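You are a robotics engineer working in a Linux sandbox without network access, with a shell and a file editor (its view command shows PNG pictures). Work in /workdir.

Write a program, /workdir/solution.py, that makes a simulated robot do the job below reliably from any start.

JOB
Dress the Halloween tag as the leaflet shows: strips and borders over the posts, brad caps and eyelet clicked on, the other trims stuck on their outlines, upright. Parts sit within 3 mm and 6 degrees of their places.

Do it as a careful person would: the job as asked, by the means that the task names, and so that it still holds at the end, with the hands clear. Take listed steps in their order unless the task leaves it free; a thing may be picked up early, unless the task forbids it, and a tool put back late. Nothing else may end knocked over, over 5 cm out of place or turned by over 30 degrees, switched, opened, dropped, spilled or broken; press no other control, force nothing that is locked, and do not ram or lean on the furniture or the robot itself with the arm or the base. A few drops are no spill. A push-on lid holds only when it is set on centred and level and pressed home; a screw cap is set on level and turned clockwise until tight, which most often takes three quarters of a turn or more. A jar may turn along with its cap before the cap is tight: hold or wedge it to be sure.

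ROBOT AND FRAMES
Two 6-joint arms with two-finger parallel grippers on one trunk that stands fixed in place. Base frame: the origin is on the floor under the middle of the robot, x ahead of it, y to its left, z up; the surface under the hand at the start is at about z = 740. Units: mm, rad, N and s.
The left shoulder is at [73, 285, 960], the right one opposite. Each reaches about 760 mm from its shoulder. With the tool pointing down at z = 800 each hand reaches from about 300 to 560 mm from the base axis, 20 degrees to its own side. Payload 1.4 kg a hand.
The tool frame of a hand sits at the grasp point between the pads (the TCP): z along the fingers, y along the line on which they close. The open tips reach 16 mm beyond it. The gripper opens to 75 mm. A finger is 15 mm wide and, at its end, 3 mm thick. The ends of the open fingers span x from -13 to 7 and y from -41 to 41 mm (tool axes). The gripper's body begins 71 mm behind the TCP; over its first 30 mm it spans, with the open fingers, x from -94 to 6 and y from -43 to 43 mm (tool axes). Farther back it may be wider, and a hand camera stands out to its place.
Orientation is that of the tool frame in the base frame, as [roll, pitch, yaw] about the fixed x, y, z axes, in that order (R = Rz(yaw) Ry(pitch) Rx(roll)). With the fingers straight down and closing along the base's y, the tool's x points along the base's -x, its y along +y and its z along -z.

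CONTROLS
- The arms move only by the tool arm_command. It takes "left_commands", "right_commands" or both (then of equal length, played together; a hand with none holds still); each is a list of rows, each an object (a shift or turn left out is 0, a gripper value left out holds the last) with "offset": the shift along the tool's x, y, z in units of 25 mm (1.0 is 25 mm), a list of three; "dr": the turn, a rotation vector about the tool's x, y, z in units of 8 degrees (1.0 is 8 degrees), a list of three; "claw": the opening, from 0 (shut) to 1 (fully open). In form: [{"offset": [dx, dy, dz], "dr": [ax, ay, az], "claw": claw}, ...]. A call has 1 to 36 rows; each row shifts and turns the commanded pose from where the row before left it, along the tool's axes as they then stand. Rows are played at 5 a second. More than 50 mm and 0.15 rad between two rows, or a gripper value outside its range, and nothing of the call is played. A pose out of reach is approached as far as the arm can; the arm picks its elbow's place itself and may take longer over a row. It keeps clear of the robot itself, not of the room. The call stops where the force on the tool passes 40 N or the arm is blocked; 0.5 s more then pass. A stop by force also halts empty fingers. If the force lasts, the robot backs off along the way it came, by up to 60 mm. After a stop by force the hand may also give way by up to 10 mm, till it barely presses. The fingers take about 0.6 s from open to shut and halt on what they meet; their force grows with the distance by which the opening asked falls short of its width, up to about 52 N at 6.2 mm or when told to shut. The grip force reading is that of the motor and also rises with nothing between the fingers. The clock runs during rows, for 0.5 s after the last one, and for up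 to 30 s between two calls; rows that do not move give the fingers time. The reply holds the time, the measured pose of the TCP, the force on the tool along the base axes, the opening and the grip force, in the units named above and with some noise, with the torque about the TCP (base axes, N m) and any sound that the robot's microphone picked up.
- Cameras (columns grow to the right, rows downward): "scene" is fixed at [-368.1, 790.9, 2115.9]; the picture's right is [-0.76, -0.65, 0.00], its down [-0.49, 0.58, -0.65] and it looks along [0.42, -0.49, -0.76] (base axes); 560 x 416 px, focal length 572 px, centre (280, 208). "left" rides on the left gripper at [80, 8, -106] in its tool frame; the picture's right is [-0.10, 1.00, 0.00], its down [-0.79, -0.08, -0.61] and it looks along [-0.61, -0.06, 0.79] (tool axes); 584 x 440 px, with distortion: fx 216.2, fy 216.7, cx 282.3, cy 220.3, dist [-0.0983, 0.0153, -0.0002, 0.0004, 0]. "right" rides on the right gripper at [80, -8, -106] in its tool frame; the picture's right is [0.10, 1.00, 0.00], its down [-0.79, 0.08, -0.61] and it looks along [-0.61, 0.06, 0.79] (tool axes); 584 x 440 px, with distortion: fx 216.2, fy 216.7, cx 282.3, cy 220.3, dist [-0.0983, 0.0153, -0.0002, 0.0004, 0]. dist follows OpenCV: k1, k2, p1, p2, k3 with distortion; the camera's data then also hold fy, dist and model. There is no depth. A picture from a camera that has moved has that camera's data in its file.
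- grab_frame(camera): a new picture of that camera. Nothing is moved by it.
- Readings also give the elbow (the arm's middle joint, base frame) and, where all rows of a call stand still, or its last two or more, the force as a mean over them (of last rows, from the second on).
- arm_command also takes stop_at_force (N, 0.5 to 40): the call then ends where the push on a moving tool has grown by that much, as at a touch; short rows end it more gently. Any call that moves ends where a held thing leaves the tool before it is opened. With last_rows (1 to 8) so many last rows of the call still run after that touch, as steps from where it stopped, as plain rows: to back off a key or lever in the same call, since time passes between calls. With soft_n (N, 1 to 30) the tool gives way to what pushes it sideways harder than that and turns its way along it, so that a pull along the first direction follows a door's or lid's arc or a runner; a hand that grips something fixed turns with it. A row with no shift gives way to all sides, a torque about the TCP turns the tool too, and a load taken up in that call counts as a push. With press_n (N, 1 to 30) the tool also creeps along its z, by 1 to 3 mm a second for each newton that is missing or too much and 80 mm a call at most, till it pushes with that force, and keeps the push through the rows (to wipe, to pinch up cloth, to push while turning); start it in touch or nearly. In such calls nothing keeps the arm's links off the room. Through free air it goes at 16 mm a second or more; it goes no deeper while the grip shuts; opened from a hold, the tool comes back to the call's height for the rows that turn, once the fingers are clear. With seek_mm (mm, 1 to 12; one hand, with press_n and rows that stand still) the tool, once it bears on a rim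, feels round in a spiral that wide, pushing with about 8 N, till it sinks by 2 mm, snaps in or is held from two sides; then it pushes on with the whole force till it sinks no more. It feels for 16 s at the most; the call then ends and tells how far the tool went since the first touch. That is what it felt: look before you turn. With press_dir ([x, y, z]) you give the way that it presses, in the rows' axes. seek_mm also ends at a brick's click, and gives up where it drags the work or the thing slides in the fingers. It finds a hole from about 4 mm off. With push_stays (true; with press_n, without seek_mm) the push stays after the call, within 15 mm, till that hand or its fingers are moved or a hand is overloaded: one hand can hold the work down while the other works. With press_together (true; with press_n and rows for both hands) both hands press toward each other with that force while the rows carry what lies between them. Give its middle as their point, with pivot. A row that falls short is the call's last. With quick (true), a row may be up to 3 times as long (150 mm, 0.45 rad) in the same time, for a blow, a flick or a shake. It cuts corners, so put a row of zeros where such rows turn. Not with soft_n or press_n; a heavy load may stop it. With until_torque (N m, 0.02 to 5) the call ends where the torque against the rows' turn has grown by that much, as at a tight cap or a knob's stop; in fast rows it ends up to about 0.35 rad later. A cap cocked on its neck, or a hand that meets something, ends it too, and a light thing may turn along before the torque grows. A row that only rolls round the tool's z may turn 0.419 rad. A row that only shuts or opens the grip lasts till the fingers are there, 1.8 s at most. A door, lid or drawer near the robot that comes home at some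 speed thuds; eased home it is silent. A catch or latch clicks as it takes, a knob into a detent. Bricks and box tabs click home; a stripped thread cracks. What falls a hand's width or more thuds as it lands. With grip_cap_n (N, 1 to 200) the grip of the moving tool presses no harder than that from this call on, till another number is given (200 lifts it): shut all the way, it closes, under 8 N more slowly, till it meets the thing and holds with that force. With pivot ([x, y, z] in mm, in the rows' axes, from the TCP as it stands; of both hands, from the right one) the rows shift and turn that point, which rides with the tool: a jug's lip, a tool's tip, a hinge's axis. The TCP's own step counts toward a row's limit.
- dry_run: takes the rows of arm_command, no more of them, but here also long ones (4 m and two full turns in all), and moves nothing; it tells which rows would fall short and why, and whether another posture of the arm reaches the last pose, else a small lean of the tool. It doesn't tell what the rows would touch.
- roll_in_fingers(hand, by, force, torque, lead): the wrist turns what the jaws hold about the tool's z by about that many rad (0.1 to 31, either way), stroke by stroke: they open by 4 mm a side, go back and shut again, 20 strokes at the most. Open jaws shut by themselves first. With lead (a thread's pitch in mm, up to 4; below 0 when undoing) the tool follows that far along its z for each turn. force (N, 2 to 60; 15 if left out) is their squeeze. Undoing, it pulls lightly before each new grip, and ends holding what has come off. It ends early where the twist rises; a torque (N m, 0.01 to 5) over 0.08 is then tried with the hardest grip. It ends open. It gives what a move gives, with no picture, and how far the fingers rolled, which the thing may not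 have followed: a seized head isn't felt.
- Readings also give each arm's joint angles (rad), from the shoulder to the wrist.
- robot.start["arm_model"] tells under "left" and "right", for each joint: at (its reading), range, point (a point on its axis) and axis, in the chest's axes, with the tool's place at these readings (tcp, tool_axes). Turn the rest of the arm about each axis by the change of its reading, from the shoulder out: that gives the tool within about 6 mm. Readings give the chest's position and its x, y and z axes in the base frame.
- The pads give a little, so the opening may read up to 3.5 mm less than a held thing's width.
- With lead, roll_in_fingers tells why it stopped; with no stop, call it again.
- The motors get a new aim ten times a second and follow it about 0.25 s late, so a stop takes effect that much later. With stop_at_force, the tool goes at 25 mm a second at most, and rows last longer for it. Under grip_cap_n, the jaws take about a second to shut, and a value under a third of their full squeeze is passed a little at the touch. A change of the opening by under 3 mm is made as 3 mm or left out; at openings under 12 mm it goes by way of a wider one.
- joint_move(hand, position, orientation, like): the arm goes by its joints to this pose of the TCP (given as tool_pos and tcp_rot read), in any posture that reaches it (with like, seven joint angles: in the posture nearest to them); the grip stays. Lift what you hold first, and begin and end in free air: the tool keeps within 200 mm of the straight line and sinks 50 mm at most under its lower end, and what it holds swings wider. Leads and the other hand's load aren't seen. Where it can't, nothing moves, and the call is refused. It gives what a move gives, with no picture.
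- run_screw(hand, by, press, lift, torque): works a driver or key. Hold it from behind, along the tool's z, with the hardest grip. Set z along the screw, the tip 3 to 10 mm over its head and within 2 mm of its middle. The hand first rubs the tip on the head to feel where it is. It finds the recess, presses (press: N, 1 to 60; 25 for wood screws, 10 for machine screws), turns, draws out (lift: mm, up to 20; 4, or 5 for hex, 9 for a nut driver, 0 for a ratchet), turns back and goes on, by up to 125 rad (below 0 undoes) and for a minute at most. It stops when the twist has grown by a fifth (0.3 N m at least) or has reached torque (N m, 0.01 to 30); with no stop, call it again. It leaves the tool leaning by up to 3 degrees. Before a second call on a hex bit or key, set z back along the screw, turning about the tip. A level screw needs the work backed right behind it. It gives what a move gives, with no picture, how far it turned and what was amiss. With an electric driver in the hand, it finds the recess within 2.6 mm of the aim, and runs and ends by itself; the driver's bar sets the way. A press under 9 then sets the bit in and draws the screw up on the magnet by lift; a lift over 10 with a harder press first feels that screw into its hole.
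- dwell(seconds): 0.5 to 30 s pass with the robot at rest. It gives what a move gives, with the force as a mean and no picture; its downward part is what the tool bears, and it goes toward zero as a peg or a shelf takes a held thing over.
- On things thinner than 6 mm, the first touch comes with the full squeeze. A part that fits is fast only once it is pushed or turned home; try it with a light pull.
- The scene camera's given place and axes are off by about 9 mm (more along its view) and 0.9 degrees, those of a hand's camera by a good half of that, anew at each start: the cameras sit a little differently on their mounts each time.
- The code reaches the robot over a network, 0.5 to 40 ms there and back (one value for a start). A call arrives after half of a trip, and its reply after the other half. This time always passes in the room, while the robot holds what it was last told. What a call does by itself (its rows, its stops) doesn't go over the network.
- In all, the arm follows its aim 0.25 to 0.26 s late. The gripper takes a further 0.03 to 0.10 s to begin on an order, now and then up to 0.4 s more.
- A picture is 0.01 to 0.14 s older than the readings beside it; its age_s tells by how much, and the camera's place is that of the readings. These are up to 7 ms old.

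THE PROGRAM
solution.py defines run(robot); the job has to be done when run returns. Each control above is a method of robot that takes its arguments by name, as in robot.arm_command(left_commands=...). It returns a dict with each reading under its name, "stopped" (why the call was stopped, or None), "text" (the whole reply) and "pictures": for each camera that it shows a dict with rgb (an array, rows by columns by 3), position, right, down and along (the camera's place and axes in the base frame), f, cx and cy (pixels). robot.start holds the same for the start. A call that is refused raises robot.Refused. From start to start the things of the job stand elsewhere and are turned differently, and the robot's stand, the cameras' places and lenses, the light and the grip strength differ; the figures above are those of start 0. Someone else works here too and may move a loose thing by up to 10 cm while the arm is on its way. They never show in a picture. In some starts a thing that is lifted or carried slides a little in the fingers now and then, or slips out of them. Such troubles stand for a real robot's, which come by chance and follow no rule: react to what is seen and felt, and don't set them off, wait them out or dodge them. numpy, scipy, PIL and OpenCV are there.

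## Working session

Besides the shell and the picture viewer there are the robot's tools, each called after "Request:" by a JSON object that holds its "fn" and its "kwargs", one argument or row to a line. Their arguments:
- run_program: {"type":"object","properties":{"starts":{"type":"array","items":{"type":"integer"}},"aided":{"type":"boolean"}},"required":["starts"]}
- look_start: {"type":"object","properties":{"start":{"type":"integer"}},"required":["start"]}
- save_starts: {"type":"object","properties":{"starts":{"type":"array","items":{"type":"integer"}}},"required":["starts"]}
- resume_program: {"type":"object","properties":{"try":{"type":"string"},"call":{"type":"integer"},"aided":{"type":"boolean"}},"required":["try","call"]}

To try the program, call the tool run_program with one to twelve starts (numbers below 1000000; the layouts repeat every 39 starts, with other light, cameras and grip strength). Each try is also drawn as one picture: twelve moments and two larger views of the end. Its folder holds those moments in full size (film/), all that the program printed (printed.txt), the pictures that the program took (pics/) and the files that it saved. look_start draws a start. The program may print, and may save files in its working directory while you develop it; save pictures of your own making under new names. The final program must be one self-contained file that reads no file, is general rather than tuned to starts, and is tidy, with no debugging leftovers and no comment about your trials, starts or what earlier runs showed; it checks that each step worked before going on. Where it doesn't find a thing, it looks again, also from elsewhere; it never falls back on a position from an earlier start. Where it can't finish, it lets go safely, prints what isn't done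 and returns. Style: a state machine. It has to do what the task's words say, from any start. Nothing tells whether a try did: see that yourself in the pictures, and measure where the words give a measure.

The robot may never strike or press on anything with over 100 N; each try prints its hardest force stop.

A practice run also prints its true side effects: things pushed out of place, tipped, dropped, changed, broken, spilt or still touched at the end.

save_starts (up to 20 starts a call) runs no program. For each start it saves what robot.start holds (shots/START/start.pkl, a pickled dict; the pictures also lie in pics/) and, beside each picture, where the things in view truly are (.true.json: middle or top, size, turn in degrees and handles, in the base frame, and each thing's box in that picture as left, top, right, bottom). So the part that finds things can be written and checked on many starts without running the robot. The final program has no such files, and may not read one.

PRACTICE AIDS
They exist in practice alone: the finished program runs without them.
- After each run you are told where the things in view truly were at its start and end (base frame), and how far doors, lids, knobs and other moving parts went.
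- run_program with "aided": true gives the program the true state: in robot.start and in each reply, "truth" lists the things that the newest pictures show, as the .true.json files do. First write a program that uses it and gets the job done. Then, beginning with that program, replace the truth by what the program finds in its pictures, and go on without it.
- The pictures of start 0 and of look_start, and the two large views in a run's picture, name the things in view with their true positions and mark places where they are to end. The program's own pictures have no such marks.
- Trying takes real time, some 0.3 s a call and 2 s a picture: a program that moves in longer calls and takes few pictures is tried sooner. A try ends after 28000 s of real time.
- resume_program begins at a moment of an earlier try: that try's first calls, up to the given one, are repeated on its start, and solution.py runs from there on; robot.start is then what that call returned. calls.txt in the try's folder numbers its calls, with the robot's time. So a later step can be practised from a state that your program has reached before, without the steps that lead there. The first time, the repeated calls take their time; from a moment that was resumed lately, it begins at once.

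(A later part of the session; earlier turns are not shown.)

```bash
cd /workdir; wc -l src/*.py dev/trace.py; cat src/a_geometry.py src/b_kit.py
```

```text
   168 src/a_geometry.py
   215 src/b_kit.py
   289 src/c_vision.py
   284 src/d_arm.py
   121 src/e_room.py
   194 src/f_bench.py
   312 src/g_plan.py
   401 src/h_job.py
    80 dev/trace.py
  2064 total
"""Dress the Halloween tag with two arms and their hand cameras.

All work is done in the tag's frame: the origin is the middle of its top face, x points
to the eyelet end, z up.  The tag's print tells each hand where it truly is; the kit's
parts are known by their shapes and prints and are looked for in the pictures.
Lengths are in mm, angles in rad unless a name says degrees, poses are 4 x 4 matrices.
"""
import contextlib
import enum
import functools
import itertools
import math
from dataclasses import dataclass, field, replace

import cv2
import numpy as np
from scipy.spatial import ConvexHull
from scipy.spatial.transform import Rotation

cv2.setNumThreads(1)

# ---------------------------------------------------------------- geometry

EX, EY, EZ = np.eye(3)
DEG = math.pi / 180
NO_POINTS = np.zeros((0, 3))


def first(items):
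    return items[0]


def rot(vector):
    return cv2.Rodrigues(np.asarray(vector, float))[0]


def rotvec(matrix):
    return Rotation.from_matrix(matrix[:3, :3]).as_rotvec()


def frame(position=(0, 0, 0), rotation=None):
    pose = np.eye(4)
    pose[:3, 3] = position
    if rotation is not None:
        pose[:3, :3] = rotation
    return pose


def flat(x, y, z, yaw=0.0):
    return frame((x, y, z), rot(EZ * yaw))


def inv(pose):
    return frame(-pose[:3, 3] @ pose[:3, :3], pose[:3, :3].T)


def carry(pose, points):
    return np.asarray(points, float) @ pose[:3, :3].T + pose[:3, 3]


def shifted(pose, by):
    return frame(by) @ pose


def about(point, vector):
    """The turn by a rotation vector about a point."""
    turn = rot(vector)
    return frame(point - turn @ point, turn)


def twist(six):
    return frame(six[:3], rot(six[3:]))


def untwist(pose):
    return np.r_[pose[:3, 3], rotvec(pose)]


def blend(a, b, share):
    turn = rot(rotvec(b[:3, :3] @ a[:3, :3].T) * share)
    return frame(a[:3, 3] + (b[:3, 3] - a[:3, 3]) * share, turn @ a[:3, :3])


def unit(vector):
    vector = np.asarray(vector, float)
    return vector / (np.linalg.norm(vector, axis=-1, keepdims=True) + 1e-12)


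def norm(vector):
    return float(np.linalg.norm(vector))


def angle_between(a, b):
    return math.acos(np.clip(unit(a) @ unit(b), -1, 1))


def yaw_of(pose):
    return math.atan2(pose[1, 0], pose[0, 0])


def spread(mm, degrees):
    """Covariance of a pose from the scatter of its place and its turn, one value or three each."""
    return np.diag(np.r_[np.ones(3) * mm, np.ones(3) * degrees * DEG] ** 2)


def ring(radius, count=24, centre=(0, 0)):
    angle = np.arange(count) * 2 * math.pi / count
    return np.c_[np.cos(angle), np.sin(angle)] * radius + centre


def box(x0, x1, y0, y1):
    return np.array([[x0, y0], [x1, y0], [x1, y1], [x0, y1]], float)


def mirrored(*numbers):
    """A closed outline from its half with y >= 0."""
    half = pairs(*numbers)
    return np.r_[half, [p * (1, -1) for p in half[::-1] if p[1] != 0]]


def union(*outlines):
    """The outline of several that overlap."""
    canvas = np.zeros((1400, 1400), np.uint8)
    for outline in outlines:
        cv2.fillPoly(canvas, [np.round(np.asarray(outline) * 10 + 700).astype(np.int32)], 1)
    contour = max(cv2.findContours(canvas, cv2.RETR_EXTERNAL, cv2.CHAIN_APPROX_NONE)[0], key=len)
    return (cv2.approxPolyDP(contour, 1.5, True)[:, 0] - 700) / 10


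def pairs(*numbers):
    return np.reshape(numbers, (-1, 2)).astype(float)


def at_height(outline, z):
    return np.c_[outline, np.full(len(outline), float(z))]


def prism(outline, z0, z1):
    return np.r_[at_height(outline, z0), at_height(outline, z1)]


def lathe(*profile):
    return np.concatenate([at_height(ring(radius, 32), z) for radius, z in profile])


class Solid:
    """A convex body."""

    def __init__(self, corners, tint=None):
        hull = ConvexHull(corners)
        self.corners = np.asarray(corners, float)[hull.vertices]
        self.planes = np.unique(hull.equations.round(5), axis=0)
        self.tint = tint
        self.centre = (self.corners.min(0) + self.corners.max(0)) / 2
        self.radius = np.linalg.norm(self.corners - self.centre, axis=1).max()

    def depth(self, points):
        """Distance outside the body (a lower bound near edges); negative inside."""
        return (points @ self.planes[:, :3].T + self.planes[:, 3]).max(-1)

    def hides(self, eye, points, margin=0.0):
        """Which of the points lie behind this body, grown by the margin, seen from the eye."""
        start = self.planes[:, :3] @ eye + self.planes[:, 3] - margin
        slope = (points - eye) @ self.planes[:, :3].T
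        cross = -start / np.where(abs(slope) < 1e-9, 1e-9, slope)
        enter = np.where(slope < 0, cross, 0).max(1)
        leave = np.where(slope >= 0, cross, 1).min(1)
        return (enter < leave) & (enter < 1)


# ---------------------------------------------------------------- the kit

TABLE_Z, BOARD_Z, STAND_Z = -13.0, -5.0, 3.0        # heights in the tag's frame
BOARD, TABLE_FRONT = box(-180, 150, -330, 330), -228.0

# Tints: the change of log colour (r, g, b) from outside a patch to inside it.
LIGHT, DARK = np.array([1, 1, 1]) / 3, np.array([-1, -1, -1]) / 3
GOLD, ORANGE, RED = np.array([0, 0.6, -0.6]), np.array([0.7, -0.3, -0.4]), np.array([1.0, 0, 0])
PURPLE, GREEN = np.array([0, -0.8, 0.8]), np.array([-1.0, 1.0, 0])
CREAM, GREY = np.array([0, 0.5, 0.5]), np.array([-0.5, -0.9, 1.4])
# Hues: log r/g and log g/b, less those of the board.
GOLD_HUE, ORANGE_HUE, PURPLE_HUE, GREEN_HUE = HUES = (0.04, 0.8), (0.35, 0.38), (0.1, -0.75), (-0.47, 0.42)
NO_PROBES = np.zeros((0, 14))


def probe_rows(points, along, outward, tint, width=0.0, room=99.0):
    """Probes: place, direction along and out of the edge, tint, width (lines only), free room beside it."""
    return np.c_[points, along, outward, np.tile(np.r_[tint, width, room], (len(points), 1))]


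def edge(outline, z, tint, pitch=2.0, **kind):
    """Probes round a closed outline at height z."""
    outline = np.asarray(outline, np.float32)
    if cv2.contourArea(outline, oriented=True) < 0:
        outline = outline[::-1]
    outline = at_height(np.r_[outline, outline[:1]], z)
    sides = np.diff(outline, axis=0)
    run = np.r_[0, np.cumsum(np.linalg.norm(sides, axis=1))]
    count = max(6, round(run[-1] / pitch))
    marks = (np.arange(count) + 0.5) / count * run[-1]
    points = np.stack([np.interp(marks, run, outline[:, k]) for k in range(3)], 1)
    along = unit(sides)[np.searchsorted(run, marks) - 1]
    return probe_rows(points, along, np.cross(along, EZ), tint, **kind)


def dots(centres, size, room):
    points = at_height(centres, 0)
    return np.concatenate([probe_rows(points, np.tile(a, (len(points), 1)), np.tile(b, (len(points), 1)),
                                      LIGHT, size, room) for a, b in ((EX, EY), (EY, EX))])


class Shape:
    """What a thing looks like.

    marks, beneath: edges on its top and on its underside; rim: the top edge of a wall that reaches
    down to the foot; solids: convex bodies that are known by their outline.
    """

    def __init__(self, marks=(), rim=(), beneath=(), solids=(), contrast=0.15, facing_up=True, foot=0.0):
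        self.marks, self.rim, self.beneath = (np.concatenate([NO_PROBES, *rows]) for rows in (marks, rim, beneath))
        self.solids, self.contrast, self.facing_up, self.foot = solids, contrast, facing_up, foot


@dataclass(eq=False)
class Kind:
    """A sort of part.  Its own frame lies at the middle of its underside, x toward the tag's top."""
    name: str
    shape: Shape
    outline: np.ndarray
    height: float
    grips: list = field(default_factory=list)       # x, y, heading of the closing line (degrees), width
    hue: tuple = None                               # its strongest colour
    bodies: list = None                             # the room that it takes, as convex bodies
    wall: tuple = None                              # the heights between which the pads can hold it
    tips: float = 2.0                               # how far the fingertips stay above its underside
    squeeze: float = 15.0                           # N
    anchors: np.ndarray = None                      # the points that must meet their place: holes, stem or corners

    def __post_init__(self):
        self.bodies = self.bodies or [Solid(prism(self.outline, 0, self.height))]
        self.corners = np.concatenate([body.corners for body in self.bodies])
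        self.radius = float(np.linalg.norm(self.outline, axis=1).max())
        self.round = not self.grips
        self.middle = EZ * self.height / 2
        self.wall = self.wall or (0, self.height)
        if self.anchors is None:
            self.anchors = np.zeros((1, 3)) if self.round else at_height(ring(self.radius * 0.7, 4), 0)

    def filling(self):
        """Points all through the part."""
        axes = [np.arange(low, high, 2.0) for low, high in zip(self.corners.min(0), self.corners.max(0))]
        grid = np.stack(np.meshgrid(*axes), -1).reshape(-1, 3)
        return np.concatenate([self.corners, *(grid[body.depth(grid) < 0.01] for body in self.bodies)])


TAG_OUTLINE = mirrored(120, 36, 96, 60, -120, 60)
POSTS, POST_HEIGHT, EYELET_HOLE = pairs(76, 50, 76, -50, -100, 50, -100, -50), 11.5, (104, 0)
STARS = np.array([(11 * i, 11 * j + 5.5 * (i % 2)) for i in range(-10, 11) for j in range(-5, 6 - i % 2)])
STARS = STARS[STARS[:, 0] + abs(STARS[:, 1]) < 150]
PLAQUE = mirrored(14.1, 0, 11.9, 17.5, 0, 15.0, -11.9, 17.5, -14.1, 0)
BOTTLE = mirrored(17.4, 6, 15.7, 10.2, 11.5, 11.8, -3.5, 11.8, -7.6, 10.2, -9.3, 6, -9.8, 3, -15.5, 3, -16.2, 5,
                  -17.6, 5)[:, ::-1]
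TAG_LINES = [box(7, 59, -37.1, 37.1), PLAQUE + (-20, 20.5), BOTTLE + (-20, -20.5),
             *(ring(11.1, 32, (-59, y)) for y in (28, 0, -28))]
TAG = Shape([*(edge(line, 0, LIGHT, 4, width=1.0, room=12) for line in TAG_LINES), dots(STARS, 3.0, 4.5)],
            [edge(TAG_OUTLINE, 0, DARK, 6)], contrast=0.07, foot=BOARD_Z)
TAG_BODY = Shape([edge(TAG_OUTLINE, 0, DARK, 6)], contrast=0.12)


def holes(*centres):
    return [edge(ring(2.85, 16, centre), 3, DARK, 1.5, room=4) for centre in centres]


def strip_kind():
    outline = box(-102, 102, -7, 7)
    ends = edge(outline, 3, ORANGE, 1.5)
    shape = Shape(holes((88, 0), (-88, 0)), [edge(outline, 3, ORANGE, 4), ends[abs(ends[:, 0]) > 101]], contrast=0.1)
    return Kind("strip", shape, outline, 3, [(x, 0, 90, 14) for x in (0, -25, 25)], ORANGE_HUE, tips=-0.7,
                anchors=np.array([88 * EX, -88 * EX]))


def bone_kind():
    bone = union(pairs(-4.3, 7.6, 0.1, 8.8, 4.3, -7.6, -0.1, -8.8),
                 *(ring(2.9, 24, np.multiply(centre, side)) for centre in ((-0.5, 8.7), (-3.7, 7.8)) for side in (1, -1)))
    outline = union(box(-7.5, 7.5, -60, 60), *(ring(5, 24, (x, y * 8.9)) for x in (-5, 5) for y in range(-4, 5)))
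    shape = Shape([*(edge(bone + (0, y), 3, LIGHT, room=4) for y in (27, 0, -27)), *holes((0, 50), (0, -50))],
                  [edge(outline, 3, -RED, 2.5)])
    return Kind("bone border", shape, outline, 3, [(0, y, 0, 20) for y in (0, 18, -18, 31, -31)], PURPLE_HUE, tips=-1.0,
                anchors=np.array([50 * EY, -50 * EY]))


def pumpkin_kind():
    wide = mirrored(4.2, 0, 3.6, 5.8, 0.3, 9.3, -4, 10.6, -8, 9.7, -11.2, 6.6, -12.3, 0)
    tall = mirrored(7.4, 0, 7.1, 4, 4, 7, -2, 8.4, -7, 7.6, -11, 4.7, -12.3, 0)
    outline = np.r_[pairs(15.3, -29, 13.7, 15, 10.5, 36), mirrored(6.6, 38, 6.6, 60, -9.2, 60, -9.2, 40, -14.3, 40)]
    rim = edge(outline, 3, -RED, 2.5)
    bodies = np.concatenate([edge(body + (0, y), 3, RED, room=5)
                             for body, y in ((wide, 28.6), (tall, 9.5), (wide, -9.4), (tall, -28.7))])
    clear = (abs(bodies[:, 7]) < 0.8) | (abs(bodies[:, 1]) > 35)
    eyes = [edge(ring(1, 12) * (2.6, 1.5) + (-0.1, y), 3, -RED, room=3) for y in (12.5, 6.4, -25.6, -31.6)]
    shape = Shape([bodies[clear], *eyes, *holes((0, 50), (0, -50))], [rim[abs(rim[:, 1]) > 41]])
    return Kind("pumpkin border", shape, outline, 3, [(0, y, 0, 29) for y in (9, -29)], ORANGE_HUE, tips=-1.0,
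                anchors=np.array([50 * EY, -50 * EY]))


def cat_kind():
    cat = pairs(7.8, -13.2, 5.2, -16.3, 5.3, -20, 7.8, -23.3, 0, -23.8, -3.4, -22, -7, -25, -12, -26.2, -17.7, -25.3,
                -18, -27.3, -21.1, -27.3, -21.1, -11.2, -17.7, -11.2, -17.4, -12.7, -12, -11.8, -7, -13, -3.5, -15.4, 0, -12.8)
    moon = pairs(21, 22.3, 21, 26.5, 18, 30.6, 13, 32.2, 8, 30.7, 5, 26.5, 4.7, 23, 5.8, 20, 8.3, 17.4, 7.8, 22, 10, 25.3,
                 14, 26.7, 18, 25.6)
    outline = box(-27, 27, -38, 38)
    shape = Shape([edge(cat, 5, DARK, 1.5), edge(moon, 5, LIGHT, 3, room=4), edge(box(-24.6, 24.6, -35.4, 35.4), 5, -ORANGE, 4)],
                  [edge(outline, 5, ORANGE, 4)], contrast=0.1)
    return Kind("cat picture", shape, outline, 5, [(0, y, 0, 54) for y in (0, 14, -14, 26, -26)], ORANGE_HUE, tips=1.5)


def bat_kind():
    outline = mirrored(6, 2.7, 3.3, 3, 3.3, 6, 5.5, 9, -0.5, 17.5, -1, 12.7, -4.5, 10.2, -3.3, 7.3, -5.7, 4.2, -6.1, 0)
    shape = Shape(rim=[edge(outline, 7, DARK, 1.2)], contrast=0.25, foot=2.5)
    return Kind("bat", shape, outline, 7, [(0, 0, 0, 12), (0, 0, 90, 35)])


def label_kind(name, face, tint, grips, hue=None):
    outline = face * (np.ptp(face, axis=0) + 1.8) / np.ptp(face, axis=0)
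    return Kind(name, Shape([edge(face, 7, tint, 1.5)], contrast=0.25), outline, 7, grips, hue)


def rosette_kind(name, tint, hue):
    shape = Shape([edge(ring(4.55), 12, CREAM, 1.2, room=6)], solids=[Solid(lathe((11.6, 3), (11.6, 10.5)), tint)])
    return Kind(name, shape, ring(11.6), 13, hue=hue, wall=(3, 11), tips=3.5,
                bodies=[Solid(lathe((8.5, 0), (11.6, 3), (11.6, 10.5), (4.5, 13)))])


def cap_kind():
    body = Solid(lathe((7.8, 0), (7.8, 7.5), (6.3, 10.1), (3.5, 11.5), (0.1, 12)), GOLD)
    shape = Shape(beneath=[edge(ring(2.9), 0, DARK, 1.2, room=4)], solids=[body])
    return Kind("brad cap", shape, ring(8), 12, hue=GOLD_HUE, bodies=[body], wall=(0, 9), tips=2.5, squeeze=30)


def eyelet_kind():
    solids = [Solid(lathe((8.8, 0), (8.8, 8)), GOLD), Solid(lathe((3.3, -4.5), (4.3, -3.3), (4.3, 0)), GOLD),
              Solid(lathe((2.6, 8.5), (9.3, 25)), GREY)]
    bodies = [*solids[:2], Solid(lathe((2.6, 8.5), (8.4, 25)))]
    return Kind("eyelet", Shape(solids=solids), ring(9), 8, hue=GOLD_HUE, bodies=bodies, tips=0.8, squeeze=25,
                anchors=np.array([-4.5 * EZ]))


STRIP, BONES, PUMPKINS, CAT, BAT = strip_kind(), bone_kind(), pumpkin_kind(), cat_kind(), bat_kind()
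POISON = label_kind("poison label", PLAQUE, LIGHT, [(0, 0, 0, 30), (0, 0, 90, 32)])
VENOM = label_kind("venom label", BOTTLE, np.array([0, 1.0, 0]), [(0, 4, 0, 25), (0, 0, 90, 37)], GREEN_HUE)
ROSETTES = [rosette_kind("orange rosette", ORANGE, ORANGE_HUE), rosette_kind("purple rosette", PURPLE, PURPLE_HUE),
            rosette_kind("green rosette", GREEN, GREEN_HUE)]
CAP, EYELET = cap_kind(), eyelet_kind()

# The hand, in the tool's frame, with y counted from a finger's inner face.
TIP, TIP_HALF_WIDTH = 14.8, 7.0
FINGER_EDGE = np.array([(6.5, 22.9, -50.0), (6.6, 15.6, -32.5), (6.4, 7.5, -13.0), (6.4, 5.1, 0.3), (6.5, 2.6, 14.0),
                        (5.3, 0.4, 14.9), (-4.4, 0.0, 14.1), (-17.1, 0.1, 0.4), (-30.1, 1.0, -14.2), (-43.4, 1.9, -28.8)])
FINGER_CUTS = np.array([(TIP, -7, 7, 0, 3), (8, -12, 7, 0, 4), (0, -18, 7, 0, 5.3), (-13, -32, 7, 0.5, 8),
                        (-32, -60, 7, 1, 16), (-43, -92, 8, 2, 21), (-66, -92, 11, 3, 24)])     # z, x range, y range
FINGER_SOLIDS = [[Solid(np.concatenate([at_height(box(*cut[1:]) * (1, side), cut[0]) for cut in cuts]))
                  for cuts in (FINGER_CUTS[:4], FINGER_CUTS[3:])] for side in (1, -1)]
HAND_BODY = Solid(prism(box(-94, 11, -45, 45), -190, -64))
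CAMERA_BODY = Solid(prism(box(66, 102, -24, 24), -138, -97))


def finger_shape(gap):
    """The outlines that the two fingers show to their own camera."""
    groups = []
    for side in (1, -1):
        corners = (FINGER_EDGE + EY * gap / 2) * (1, side, 1)
        for a, b in zip(corners, corners[1:]):
            count = 2 + int(norm(b - a) / 3.5)
            points = a + (b - a) * (np.arange(count)[:, None] + 0.5) / count
            along = np.tile(unit(b - a), (count, 1))
            groups.append(probe_rows(points, along, -side * unit(np.cross(along, points - (80, 0, -106))), DARK))
    return Shape(groups, contrast=0.25, facing_up=False)


def hand_blockers(tool, gap):
    return [(HAND_BODY, tool)] + [(solid, tool @ frame(EY * side * gap / 2))
                                  for side, solids in zip((1, -1), FINGER_SOLIDS) for solid in solids]
```

```bash
cd /workdir; cat src/c_vision.py src/d_arm.py
```

```text
# ---------------------------------------------------------------- pictures and pose fitting

SAMPLES = np.arange(-6, 7)
STEP_FILTER = -SAMPLES * np.exp(-SAMPLES ** 2 / 4.5)
STEP_FILTER /= STEP_FILTER[:6].sum()
LINE_FILTER = (1 - SAMPLES ** 2 / 5) * np.exp(-SAMPLES ** 2 / 10)
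LINE_FILTER = (LINE_FILTER - LINE_FILTER.mean()) / 2.5
DISC = cv2.getStructuringElement(cv2.MORPH_ELLIPSE, (5, 5))
BOARD_HUE = np.array([0.32, 0.43])
BOARD_SPOTS = np.array([(x, y, BOARD_Z) for x in range(-170, 141, 20) for y in range(-320, 321, 20) if abs(y) > 120 or x < -130])


@dataclass
class Fit:
    pose: np.ndarray        # in the tag's frame
    cov: np.ndarray         # in the thing's own axes
    score: float            # share of the probes in view that found their edge
    count: int              # how many did
    weakest: float = 0.0    # that share among those that face along x, or along y

    @property
    def sure(self):
        return self.score > 0.45 and self.weakest > 0.35 and self.count >= 15


class View:
    """One picture of a hand camera, with the camera's place and what stands in its way."""

    def __init__(self, picture):
        self.rgb = np.asarray(picture["rgb"], np.float32)
        self.focal = np.array([picture["f"], picture.get("fy", picture["f"])])
        self.centre = np.array([picture["cx"], picture["cy"]]) - 0.5
        self.dist = np.array(picture.get("dist", np.zeros(5)), float)
        self.pose, self.anchored = np.eye(4), False     # anchored: the tag has told the pose
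        self.blockers = []

    def project(self, points):
        local = carry(inv(self.pose), points)
        xy = local[..., :2] / np.maximum(local[..., 2:], 1.0)
        x, y = xy[..., :1], xy[..., 1:]
        r2 = np.minimum(x * x + y * y, 9)
        k1, k2, p1, p2, k3 = self.dist
        xy = xy * (1 + r2 * (k1 + r2 * (k2 + r2 * k3)))
        xy += np.concatenate([2 * p1 * x * y + p2 * (r2 + 2 * x * x), 2 * p2 * x * y + p1 * (r2 + 2 * y * y)], -1)
        return np.where(local[..., 2:] > 5, xy * self.focal + self.centre, -1e4)

    def rays(self, pixels):
        matrix = np.array([[self.focal[0], 0, self.centre[0]], [0, self.focal[1], self.centre[1]], [0, 0, 1]])
        xy = cv2.undistortPointsIter(np.reshape(pixels, (-1, 1, 2)).astype(float), matrix, self.dist,
                                     None, None, (3, 20, 1e-6)).reshape(-1, 2)
        return unit(at_height(xy, 1) @ self.pose[:3, :3].T)

    def on_plane(self, pixels, z):
        eye, rays = self.pose[:3, 3], self.rays(pixels)
        return eye + rays * ((z - eye[2]) / np.minimum(rays[:, 2], -1e-3))[:, None]

    def scale(self, point):
        """Pixels to the millimetre at this point."""
        return float(np.linalg.norm(self.project(point + np.eye(3)) - self.project(point), ord=2))

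    def sample(self, pixels):
        pixels = np.asarray(pixels, np.float32)
        return cv2.remap(self.rgb, pixels.reshape(len(pixels), -1, 2), None, cv2.INTER_CUBIC,
                         borderMode=cv2.BORDER_REPLICATE).reshape(*pixels.shape[:-1], 3)

    def sees(self, points, margin=1.0):
        pixels = self.project(points)
        seen = (pixels > 4).all(1) & (pixels < np.array(self.rgb.shape[1::-1]) - 5).all(1)
        eye = self.pose[:3, 3]
        rays = unit(points - eye)
        for solid, pose in self.blockers:
            toward = carry(pose, solid.centre) - eye
            near = seen & ((rays @ toward) ** 2 > toward @ toward - (solid.radius + 2 * margin) ** 2)
            if near.any():
                back = inv(pose)
                seen[near] = ~solid.hides(carry(back, eye), carry(back, points[near]), margin)
        return seen

    def silhouette(self, solid, pose):
        """Probes round the outline that a convex body shows."""
        pixels = self.project(carry(pose, solid.corners))
        local = carry(inv(self.pose) @ pose, solid.corners)
        if (local[:, 2] < 5).any():
            return NO_PROBES
        order = cv2.convexHull((local[:, :2] / local[:, 2:]).astype(np.float32), returnPoints=False).ravel()
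        order = np.r_[order, order[0]]
        corners = solid.corners[order]
        run = np.r_[0, np.cumsum(np.linalg.norm(np.diff(pixels[order], axis=0), axis=1))]
        count = int(np.clip(run[-1] / 3, 16, 160))
        marks = (np.arange(count) + 0.5) / count * run[-1]
        points = np.stack([np.interp(marks, run, corners[:, k]) for k in range(3)], 1)
        along = unit(np.diff(corners, axis=0))[np.searchsorted(run, marks) - 1]
        outward = unit(np.cross(along, points - carry(inv(pose), self.pose[:3, 3])))
        return probe_rows(points, along, outward, solid.tint)

    def probes(self, shape, pose):
        """The shape's probes that this picture should show."""
        eye = carry(inv(pose), self.pose[:3, 3])
        rim = shape.rim.copy()
        rim[((eye - rim[:, :3]) * rim[:, 6:9]).sum(1) > 0, 2] = shape.foot
        groups = [rim, shape.marks[shape.marks[:, 2] < eye[2]] if shape.facing_up else shape.marks]
        if eye[2] < -0.35 * norm(eye):
            groups.append(shape.beneath)
        for solid in shape.solids:
            rows = self.silhouette(solid, pose)
            for other in shape.solids:
                if other is not solid:
                    rows = rows[~other.hides(eye, rows[:, :3], 0.3 if other.tint is solid.tint else -0.3)]
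            groups.append(rows)
        rows = np.concatenate(groups)
        return rows[self.sees(carry(pose, rows[:, :3]))] if len(rows) else rows

    def measure(self, rows, pose, reach):
        """Look for each probe's edge across its line, up to reach pixels away.

        Gives the offsets in pixels, their rates of change with the pose, the contrasts,
        and which probes were fit to be used.
        """
        points, turn = carry(pose, rows[:, :3]), pose[:3, :3]
        pixels = self.project(points)
        rate = np.stack([self.project(points + 0.05 * axis) - pixels for axis in turn.T], -1) / 0.05
        along = unit(np.einsum("nij,nj->ni", rate, rows[:, 3:6]))
        across = np.c_[along[:, 1], -along[:, 0]]
        scale = np.einsum("ni,nij,nj->n", across, rate, rows[:, 6:9])
        across *= np.sign(scale)[:, None]
        width, room = rows[:, 12] * abs(scale), rows[:, 13] * abs(scale)
        pitch = np.maximum(np.maximum(0.5, width / 5), reach / 12)
        half = int(math.ceil(reach / max(0.5, reach / 12))) + 1
        offsets = np.arange(-half - 6, half + 7) * pitch[:, None]
        line = pixels[:, None] + offsets[..., None] * across[:, None]
        profile = sum(self.sample(line + side * along[:, None]) for side in (-0.8, 0, 0.8)) / 3 + 12
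        signal = np.log(np.maximum(profile, 1)) if reach > 3 else profile / profile.mean(1, keepdims=True)
        windows = np.lib.stride_tricks.sliding_window_view(signal, 13, 1)
        change = np.einsum("nsck,nk->nsc", windows, np.where(rows[:, 12:13] > 0, LINE_FILTER, STEP_FILTER))
        answer = np.einsum("nsc,nc->ns", change, rows[:, 9:12])
        glare = profile[:, 6:-6].min(2).max(1) > 205
        either = np.maximum(answer, change.mean(2) * 0.7)
        answer = np.where((glare & (rows[:, 9] > 0))[:, None], either, answer)
        left, middle, right, offsets = answer[:, :-2], answer[:, 1:-1], answer[:, 2:], offsets[:, 7:-7]
        peaks = (middle >= left) & (middle > right) & (abs(offsets) <= np.minimum(reach + 0.5, room)[:, None])
        merit = np.where(peaks, middle * np.exp(-0.5 * (offsets / reach) ** 2), -1)
        pick = np.arange(len(rows)), merit.argmax(1)
        bend = np.minimum(left[pick] - 2 * middle[pick] + right[pick], -1e-9)
        offset = offsets[pick] + pitch * np.clip(0.5 * (left[pick] - right[pick]) / bend, -1, 1)
        gradient = np.einsum("ni,nij->nj", across, rate)
        usable = room >= min(reach, 8)
        contrast = np.where((merit[pick] > 0) & usable, middle[pick], 0)
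        return offset, np.c_[gradient, np.cross(rows[:, :3], gradient)], contrast, usable

    def fit(self, shape, guess, cov, reach=5.0, start=None):
        """Move a shape from its guessed pose, with that covariance, onto its edges in the picture."""
        pose, prior = guess if start is None else start, np.linalg.inv(cov)
        reaches = np.geomspace(reach, 1.5, 2 + int(2.2 * math.log(reach / 1.5)))
        for reach in reaches:
            rows = self.probes(shape, pose)
            if len(rows) < 6:
                return Fit(guess, cov, 0.0, 0)
            offset, rate, contrast, usable = self.measure(rows, pose, reach)
            trust = np.clip(contrast / shape.contrast - 0.5, 0, 1)
            moved, step = untwist(inv(guess) @ pose), np.zeros(6)
            for slack in np.geomspace(reach, max(0.3, reach / 6), 5):
                miss = offset - rate @ step
                weight = trust / (1 + (miss / slack) ** 2) ** 2
                weight *= min(1, 60 / (weight.sum() + 1e-9)) / max(0.35, reach / 5) ** 2
                known = prior + rate.T @ (rate * weight[:, None])
                step = np.linalg.solve(known, rate.T @ (weight * offset) - prior @ moved)
            pose = pose @ twist(step)
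        found = (abs(offset - rate @ step) < 0.8) & (contrast > shape.contrast * 0.7)
        facing = rows[:, 6:8] ** 2
        return Fit(pose, np.linalg.inv(known), found.sum() / max(usable.sum(), 1), int(found.sum()),
                   ((found @ facing + 1) / (usable @ facing + 1)).min())

    def section(self, plane, half, step):
        """A square of the x-y plane of this pose as a picture in log colour, and where it is in view."""
        count = 4 * int(half / step / 4 + 1)
        axis = np.arange(-count, count + 1, 4) * step
        coarse = carry(plane, at_height(np.stack(np.meshgrid(axis, axis, indexing="ij"), -1).reshape(-1, 2), 0))
        layers = np.c_[self.project(coarse), self.sees(coarse, 2.0)].reshape(len(axis), -1, 3).astype(np.float32)
        layers = cv2.warpAffine(layers, np.eye(2, 3) * 4, (2 * count + 1,) * 2)
        return np.log(np.maximum(self.sample(layers[..., :2]), 0) + 12), layers[..., 2] > 0.99

    def shadow(self, plane, size, step, bodies):
        """The cells of such a section in which these bodies show."""
        mask, back = np.zeros((size, size), np.uint8), inv(plane)
        eye = carry(back, self.pose[:3, 3])
        for corners in bodies:
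            corners = carry(back, corners)
            cells = (eye + (corners - eye) / np.maximum(1 - corners[:, 2:] / eye[2], 0.05))[:, :2] / step + size // 2
            cv2.fillConvexPoly(mask, cv2.convexHull(np.round(cells[:, ::-1] * 8).astype(np.int32)), 1, shift=3)
        return mask

    def scan(self, shape, centre, half, z, yaws, step=1.25, count=3):
        """Likely poses of a flat shape that lies at height z, up to half away from the centre."""
        rows = np.r_[shape.marks, shape.rim]
        rows = rows[::1 + len(rows) // 130]
        border = int(np.linalg.norm(rows[:, :2], axis=1).max() / step) + 2
        image, seen = self.section(flat(*centre[:2], z + rows[:, 2].max()), half + border * step, step)
        size = len(image) - 2 * border

        @functools.lru_cache(None)
        def slopes(tint):
            level = cv2.GaussianBlur(image @ np.float32(tint), (0, 0), 0.8)
            return np.gradient(level)

        @functools.lru_cache(None)
        def answer(tint, heading):
            along_x, along_y = slopes(tint)
            steep = np.hypot(along_x, along_y) + 1e-6
            facing = -(along_x * math.cos(heading * math.pi / 8) + along_y * math.sin(heading * math.pi / 8)) / steep
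            value = np.maximum(facing, 0) ** 4 * np.minimum(steep / (0.3 * shape.contrast), 1) ** 2
            return np.where(seen, cv2.dilate(value, np.ones((3, 3))), np.float32(0.4))

        scores = np.zeros((len(yaws), size, size), np.float32)
        for score, yaw in zip(scores, yaws):
            cells = np.round(rows[:, :3] @ rot(EZ * yaw).T / step).astype(int) + border
            headings = np.round((np.arctan2(rows[:, 7], rows[:, 6]) + yaw) * 8 / math.pi).astype(int) % 16
            for (i, j, _), heading, tint in zip(cells, headings, rows[:, 9:12]):
                score += answer(tuple(tint), heading)[i:i + size, j:j + size]
        best, poses = cv2.GaussianBlur(scores.max(0), (0, 0), 0.7) / len(rows), []
        while len(poses) < count and best.max() > 0.5:
            i, j = np.unravel_index(best.argmax(), best.shape)
            poses.append(flat(*(centre[:2] + (np.array([i, j]) - size // 2) * step), z, yaws[scores[:, i, j].argmax()]))
            cv2.circle(best, (int(j), int(i)), int(12 / step), 0, -1)
        return poses

    def board_hue(self):
        points = BOARD_SPOTS[self.sees(BOARD_SPOTS, 3.0)]
        return np.median(-np.diff(np.log(self.sample(self.project(points)) + 12)), 0) if len(points) > 20 else BOARD_HUE

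    def likeness(self, image, hue):
        """How far each cell of a section has this hue, from -1 to 1."""
        chroma, along = -np.diff(image) - self.board_hue, unit(hue) / norm(hue)
        return np.float32(np.clip((chroma @ along - 1.3 * abs(chroma @ (along[::-1] * (1, -1))) - 0.22) / 0.15, -1, 1))

    def patches(self, known):
        """Small patches of each hue, off the bodies known to have it: the hue and a point on the line of sight."""
        plane, step, found = flat(0, -90, 0), 2.5, []
        image, seen = self.section(plane, 440, step)
        for hue, bodies in known.items():
            free = cv2.dilate(self.shadow(plane, len(image), step, bodies), np.ones((3, 3))) == 0
            mask = cv2.morphologyEx(np.float32(seen & free & (self.likeness(image, hue) > 0.3)), cv2.MORPH_CLOSE, DISC)
            level = cv2.GaussianBlur(mask, (0, 0), 2.4) - cv2.GaussianBlur(mask, (0, 0), 8)
            for cell in np.argwhere((level > 0.22) & (level == cv2.dilate(level, np.ones((7, 7))))):
                found.append((hue, carry(plane, (*(cell - len(image) // 2) * step, 0))))
        return found


class Portrait:
    """A square of a picture, faced straight on, that is compared with how round parts would look there."""

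    STEP, PLAY = 0.8, 9

    def __init__(self, view, point, hue, pale_bodies):
        toward = unit(view.pose[:3, 3] - point)
        across = unit(np.cross(view.pose[:3, 1], toward))
        self.view, self.plane = view, frame(point, np.array([across, np.cross(toward, across), toward]).T)
        image, seen = view.section(self.plane, 31, self.STEP)
        image, self.size = cv2.GaussianBlur(image, (0, 0), 0.7), len(image)
        middle = np.s_[self.size // 2 - 10:self.size // 2 + 11]
        self.share_seen = seen[middle, middle].mean()
        plain = seen & (view.shadow(self.plane, self.size, self.STEP, pale_bodies) == 0)
        yellow = image[..., 1] - image[..., 2]
        grey = plain * np.clip((np.percentile(yellow[plain] if plain.any() else yellow, 30) - yellow - 0.03) / 0.04, -1, 1)
        body = view.likeness(image, hue)
        spot = -body
        if hue == GOLD_HUE:
< truncated lines 270-280 >
...] > 0.15 else kind.shape.beneath if local[2, 2] < -0.35 else NO_PROBES
        template = np.zeros((size, size, 3), np.uint8)
        for corners, layer in layers + [(spot[:, :3], 1)] * bool(len(spot)):
            cells = (corners - kind.middle) @ local[1::-1].T / self.STEP + size // 2
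            cv2.fillConvexPoly(template, cv2.convexHull(np.round(cells * 8).astype(np.int32)), np.eye(3)[layer] * 255, cv2.LINE_AA, 3)
        template = cv2.erode(template, np.ones((2, 2))) / np.float32(255)
        scores = cv2.matchTemplate(self.evidence, template, cv2.TM_CCORR)
        cell = np.array(np.unravel_index(scores.argmax(), scores.shape))
        shift = (cell - self.PLAY + 0.5) * self.STEP
        return scores.max() * self.STEP ** 2 / (200 if kind.hue == GOLD_HUE else 420), carry(self.plane, (*shift, 0))


# ---------------------------------------------------------------- one arm

JOINT_LOW = np.array([-2.583, -1.536, 0.035, -1.536, 0.035, -2.059])
JOINT_HIGH = np.array([3.019, 2.059, 3.054, 1.536, 3.107, 2.059])
UPPER_ARM, FOREARM, ELBOW_BEND, WRIST, TOOL = 264.0, 252.24, 0.2402, 74.0, np.array([44.0, 0.0, 166.3])
ELBOW_LEAST = 0.55                                      # a straighter arm cannot be steered
TRAIL = np.array([2.8, 11.5, 3.5, 3, 4.5, 3.8]) * 1e-3  # how far friction holds each joint behind its aim
RELUCTANCE = np.array([50, 170, 50, 40, 40, 15])        # mm per rad: fine steering spares the stickiest joint
STIFFNESS = np.array([80, 80, 80, 10, 10, 10]) * 1e3    # N mm per rad
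FULL_GAP = 75.0
TAG_GUESS = (465.0, 30.0, 753.0)                        # the middle of the work area, in the base frame
FINGERTIP = np.array([(0, 0, TIP)])

# What the readings do not tell: one vector of errors, learnt from pictures of the tag.
OFFSET, PLAY, SAG, BASE, MOUNT = slice(0, 6), slice(6, 12), slice(12, 15), slice(15, 21), slice(21, 27)
ERROR_SIZES = np.r_[[0.04] * 6, [0.0015] * 6, [0.004] * 3, [80, 80, 10], [0.02, 0.02, 0.08], [3.5, 3.5, 6], [0.006] * 3]


def spin(axis, angle):
    c, s = math.cos(angle), math.sin(angle)
    return np.array([[[1, 0, 0], [0, c, -s], [0, s, c]], [[c, 0, s], [0, 1, 0], [-s, 0, c]],
                     [[c, -s, 0], [s, c, 0], [0, 0, 1]]][axis])


def tool_turn(yaw, tilt=0.0, roll=0.0):
    """Fingers down, then leant: tilt swings them away from the camera, roll lowers one of them."""
    return spin(2, yaw) @ spin(0, roll) @ spin(1, -tilt) @ np.diag([-1.0, 1.0, -1.0])


def links(sign, q):
    """The tool's pose in the base frame, and each joint's axis and a point on it."""
    turn = spin(2, sign * q[0])
    points, axes = [np.array([60.0, -300.0 * sign, 960.0])], [sign * EZ] + [turn[:, 1]] * 3
    points.append(points[0] + 20 * turn[:, 0])
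    for angle, link in zip(q[1:4], ((0, 0, UPPER_ARM), (-60, 0, 245), (0, 0, WRIST))):
        turn = turn @ spin(1, angle)
        points.append(points[-1] + turn @ link)
    axes.append(sign * turn[:, 0])
    turn = turn @ spin(0, sign * (q[4] - math.pi / 2)) @ spin(2, sign * q[5])
    return frame(points[-1] + turn @ TOOL, turn), np.array(axes + [sign * turn[:, 2]]), np.array(points + points[-1:])


def joints_of(sign, pose):
    """Joint angles for a tool pose in the base frame, or None when the arm is too short."""
    wrist = pose[:3, 3] - pose[:3, :3] @ TOOL - (60.0, -300.0 * sign, 960.0)
    heading = math.atan2(wrist[1], wrist[0])
    turn = spin(2, -heading) @ pose[:3, :3]
    pitch = (math.atan2(turn[0, 2], turn[2, 2]) + 1) % (2 * math.pi) - 1
    out, up = math.hypot(wrist[0], wrist[1]) - WRIST * math.sin(pitch) - 20, wrist[2] - WRIST * math.cos(pitch)
    bend = (out * out + up * up - UPPER_ARM ** 2 - FOREARM ** 2) / (2 * UPPER_ARM * FOREARM)
    if abs(bend) > 1:
        return None
    elbow = math.acos(bend)
    shoulder = math.atan2(out, up) - math.atan2(FOREARM * math.sin(elbow), UPPER_ARM + FOREARM * bend)
    return np.array([sign * heading, shoulder, elbow + ELBOW_BEND, pitch - shoulder - elbow - ELBOW_BEND,
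                     math.pi / 2 - sign * math.asin(np.clip(turn[1, 2], -1, 1)),
                     sign * math.atan2(turn[1, 0], turn[1, 1])])


def weight_on_joints(q):
    """Rough gravity torque on shoulder, elbow and wrist, N m."""
    lean = np.sin(np.cumsum(q[1:4]) - (0, ELBOW_BEND, 0))
    return np.cumsum((lean * (8.5, 5.0, 1.0))[::-1])[::-1]


@functools.lru_cache(64)
def about_shoulder(sign, *six):
    hub = frame((60.0, -300.0 * sign, 960.0))
    return hub @ twist(np.array(six)) @ inv(hub)


def camera_given(picture):
    u, _, v = np.linalg.svd(np.array([picture["right"], picture["down"], picture["along"]]).T)
    return frame(picture["position"], u @ v)


class Setback(Exception):
    """Something has not gone as planned."""


class Arm:
    """Moves one hand to true poses in the tag's frame, and learns its own errors from what it sees."""

    def __init__(self, robot, side):
        self.robot, self.side, self.sign = robot, side, -1 if side == "left" else 1
        self.errors, self.cov = np.zeros(len(ERROR_SIZES)), np.diag(ERROR_SIZES ** 2)
        self.from_base = inv(frame(TAG_GUESS))
        self.q, self.aim_known, self.parked, self.snapped = None, True, False, False
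        self.note(robot.start)
        self.aim = self.q.copy()
        self.given_mount = inv(links(self.sign, self.q)[0]) @ camera_given(robot.start["pictures"][side])

    def note(self, reply):
        side = self.side
        self.reply = reply
        self.gap = reply[side + "_finger_gap"]
        self.snapped |= any(line.startswith("heard") and "snap" in line for line in reply.get("text", "").splitlines())
        self.moved_to(frame(reply[side + "_tool_pos"], Rotation.from_euler("xyz", reply[side + "_tcp_rot"]).as_matrix()))

    def moved_to(self, reading):
        """Take a new reading; the play of each joint is forgotten as it turns."""
        q = joints_of(self.sign, reading)
        if q is None:
            q = np.delete(self.reply[self.side + "_joint angles"], 2)
        if self.q is not None:
            keep = np.ones(len(self.errors))
            keep[PLAY] = 0.9 * np.exp(-abs(q - self.q) / 0.3)
            self.errors *= keep
            self.cov = self.cov * np.outer(keep, keep) + np.diag((1 - keep ** 2) * ERROR_SIZES ** 2)
        self.q = q

    def joint_errors(self, q, errors):
        return errors[OFFSET] + errors[PLAY] + np.r_[0, errors[SAG] * weight_on_joints(q), 0, 0]

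    def base(self, errors=None):
        """The base frame as this arm finds it."""
        return self.from_base @ about_shoulder(self.sign, *(self.errors if errors is None else errors)[BASE])

    def pose_at(self, q, errors=None):
        errors = self.errors if errors is None else errors
        return self.base(errors) @ links(self.sign, q + self.joint_errors(q, errors))[0]

    def mount(self, errors=None):
        return self.given_mount @ twist((self.errors if errors is None else errors)[MOUNT])

    @property
    def pose(self):
        return self.pose_at(self.q)

    def joints_for(self, pose, margin=0.0):
        """The readings at which the tool truly has this pose, or None where it is out of reach."""
        q = joints_of(self.sign, inv(self.base()) @ pose)
        if q is None:
            return None
        q = q - self.joint_errors(q, self.errors)
        within = (q > JOINT_LOW + margin).all() and (q < JOINT_HIGH - margin).all() and q[2] > ELBOW_LEAST - 0.15 + 2 * margin
        return q if within else None

    def rates(self, points, q):
        """How points that ride with the tool move with each joint: points by axes by joints."""
        tool, axes, pivots = links(self.sign, q)
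        return np.cross(axes, carry(tool, points)[:, None] - pivots).transpose(0, 2, 1)

    def camera(self, errors=None):
        return self.pose_at(self.q, errors) @ self.mount(errors)

    def doubt(self, place):
        """For a pose that follows from the errors: its rates of change with them, and its covariance."""
        back, steps = inv(place(self.errors)), ERROR_SIZES * 1e-3
        rate = np.array([untwist(back @ place(self.errors + step)) for step in np.diag(steps)]).T / steps
        return rate, rate @ self.cov @ rate.T + spread(0.1, 0.03)

    def learn(self, place, pose, cov):
        """Take in that such a pose has turned out to be this one, with this covariance."""
        rate, doubt = self.doubt(place)
        gain = self.cov @ rate.T @ np.linalg.inv(doubt)
        for _ in range(3):
            self.errors = self.errors + gain @ untwist(inv(place(self.errors)) @ pose)
        self.cov = self.cov - gain @ (doubt - cov) @ gain.T

    def snap(self):
        picture = self.robot.grab_frame(camera=self.side)["pictures"][self.side]
        self.moved_to(camera_given(picture) @ inv(self.given_mount))
        view = View(picture)
        view.pose = self.camera()
        view.blockers = hand_blockers(self.pose, self.gap)
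        return view

    def see_fingers(self, picture):
        """Learn how the camera sits on its mount from the open fingers in its picture."""
        def place(errors):
            return inv(self.mount(errors))

        view, shape, doubt = View(picture), finger_shape(self.gap), self.doubt(place)[1]
        guess = place(self.errors)
        fit = max((view.fit(shape, guess, doubt, 14, frame(EZ * depth) @ guess) for depth in (0, -7, 7)),
                  key=lambda fit: fit.score)
        if fit.score > 0.45:
            self.learn(place, fit.pose, fit.cov)
        return fit.score > 0.45

    def see_tag(self, view, search=False, learn=True):
        """Correct the view's pose, and the errors, by the tag in the picture."""
        def place(errors):
            return inv(self.camera(errors))

        doubt = self.doubt(place)[1]
        reach = np.clip(2 + 2 * math.sqrt(doubt[:3, :3].trace()), 4, 10)
        starts = [None]
        if search:
            starts += [view.fit(TAG_BODY, pose, spread(15, 4), 10).pose
                       for pose in view.scan(TAG_BODY, np.zeros(2), search, 0, np.arange(-15, 16, 3) * DEG, 3.0)]
        fit = max((view.fit(TAG, np.eye(4), doubt, reach if start is None else 4, start) for start in starts),
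                  key=lambda fit: fit.count)
        if fit.score < 0.4 or fit.count < 40:
            return None
        correction = inv(fit.pose)
        if learn:
            self.learn(place, inv(correction @ view.pose), fit.cov)
        view.pose = correction @ view.pose
        view.blockers = hand_blockers(view.pose @ inv(self.mount()), self.gap) + view.blockers[5:]
        return fit

    def row(self, start, end):
        step = untwist(inv(links(self.sign, start)[0]) @ links(self.sign, end)[0])
        return {"offset": (step[:3] / 25).tolist(), "dr": (step[3:] / (8 * DEG)).tolist()}

    def allows(self, goals):
        """Whether the robot itself would let the arm go through these joint angles."""
        goals = [self.aim, *goals[::-1 - len(goals) // 36][::-1]]
        rows = [self.row(a, b) for a, b in zip(goals, goals[1:])]
        try:
            return "every row is in reach" in self.robot.dry_run(**{self.side + "_commands": rows})["text"]
        except self.robot.Refused:
            return False

    def play(self, aims, gap=None, **options):
        """Send the arm through these joint aims, as rows that keep within a row's limits."""
        rows, self.parked = [], False
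        for aim in aims:
            whole = self.row(self.aim, aim)
            count = int(max(norm(whole["offset"]) / 1.7, norm(whole["dr"]) / 0.92, abs(aim - self.aim).max() / 0.16)) + 1
            steps = np.linspace(self.aim, aim, count + 1)
            rows += [self.row(a, b) for a, b in zip(steps, steps[1:])]
            self.aim = np.array(aim)
        if gap is not None:
            rows[0]["claw"] = float(np.clip(gap / FULL_GAP, 0, 1))
        for k in range(0, len(rows), 36):
            self.note(self.robot.arm_command(**{self.side + "_commands": rows[k:k + 36]}, **options))
            if self.reply["stopped"]:
                self.aim, self.aim_known = self.q.copy(), False
                raise Setback(self.reply["stopped"])

    def renew_aim(self):
        """After a stop, tell the robot the aim in full.  For free air only."""
        if not self.aim_known:
            pose = links(self.sign, self.aim)[0]
            with contextlib.suppress(self.robot.Refused):
                self.note(self.robot.joint_move(hand=self.side, position=pose[:3, 3].tolist(),
                                                orientation=Rotation.from_matrix(pose[:3, :3]).as_euler("xyz").tolist()))
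                self.aim_known = not self.reply["stopped"]

    def follow(self, goals, gap=None, rest=0):
        """Go through these joint angles, each joint aiming ahead by what its friction costs."""
        path = np.array([self.q, *goals])
        index = np.arange(len(path))
        ahead = path[np.minimum(index + 2, index[-1])] - path[np.maximum(index - 2, 0)]
        aims = path + TRAIL * np.clip(ahead / 3e-3, -1, 1)
        self.play([*aims, *[aims[-1]] * rest], gap)

    def glide(self, *poses, pitch=2.5, gap=None, rest=0):
        """Go straight from pose to pose, so many mm a row, as far as they are in reach."""
        goals = []
        for start, end in zip((self.pose, *poses), poses):
            count = int(max(norm(end[:3, 3] - start[:3, 3]) / pitch, norm(rotvec(inv(start) @ end)) / 0.06)) + 1
            goals += [self.joints_for(blend(start, end, (k + 1) / count)) for k in range(count)]
        self.follow([q for q in goals if q is not None] or [self.q], gap, rest)

    def miss(self, pose, points):
        """How far points of the tool are from where this pose puts them: sideways and in height."""
        apart = carry(self.pose, points) - carry(pose, points)
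        return np.linalg.norm(apart[:, :2], axis=1).max(), abs(apart[:, 2]).max()

    def steer(self, pose, points=FINGERTIP, sideways=1.0, height=1.0, tries=4):
        """Correct the pose in small steps until these points of the tool are close enough."""
        points = np.r_[points, points.mean(0) + 10 * np.r_[np.eye(3), -np.eye(3)]]
        for _ in range(tries):
            if (np.array(self.miss(pose, points[:-6])) < (sideways, height)).all():
                return
            wanted = (carry(pose, points) - carry(self.pose, points)).ravel()
            rates = (self.base()[:3, :3] @ self.rates(points, self.q)).reshape(-1, 6)
            step = np.linalg.solve(rates.T @ rates + np.diag(RELUCTANCE ** 2) * len(points), rates.T @ wanted)
            self.follow([self.q + step])

    def push(self, point, forces):
        """Press down at this point of the tool with each force in turn: the soft joints are the spring."""
        give = -self.rates(np.array([point]), self.q)[0, 2] / STIFFNESS
        self.play([self.q + give * force for force in forces])

    def grip(self, gap, force=None):
        options = {} if force is None else {"grip_cap_n": force}
        self.play([self.aim] * 3, gap, **options)
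```

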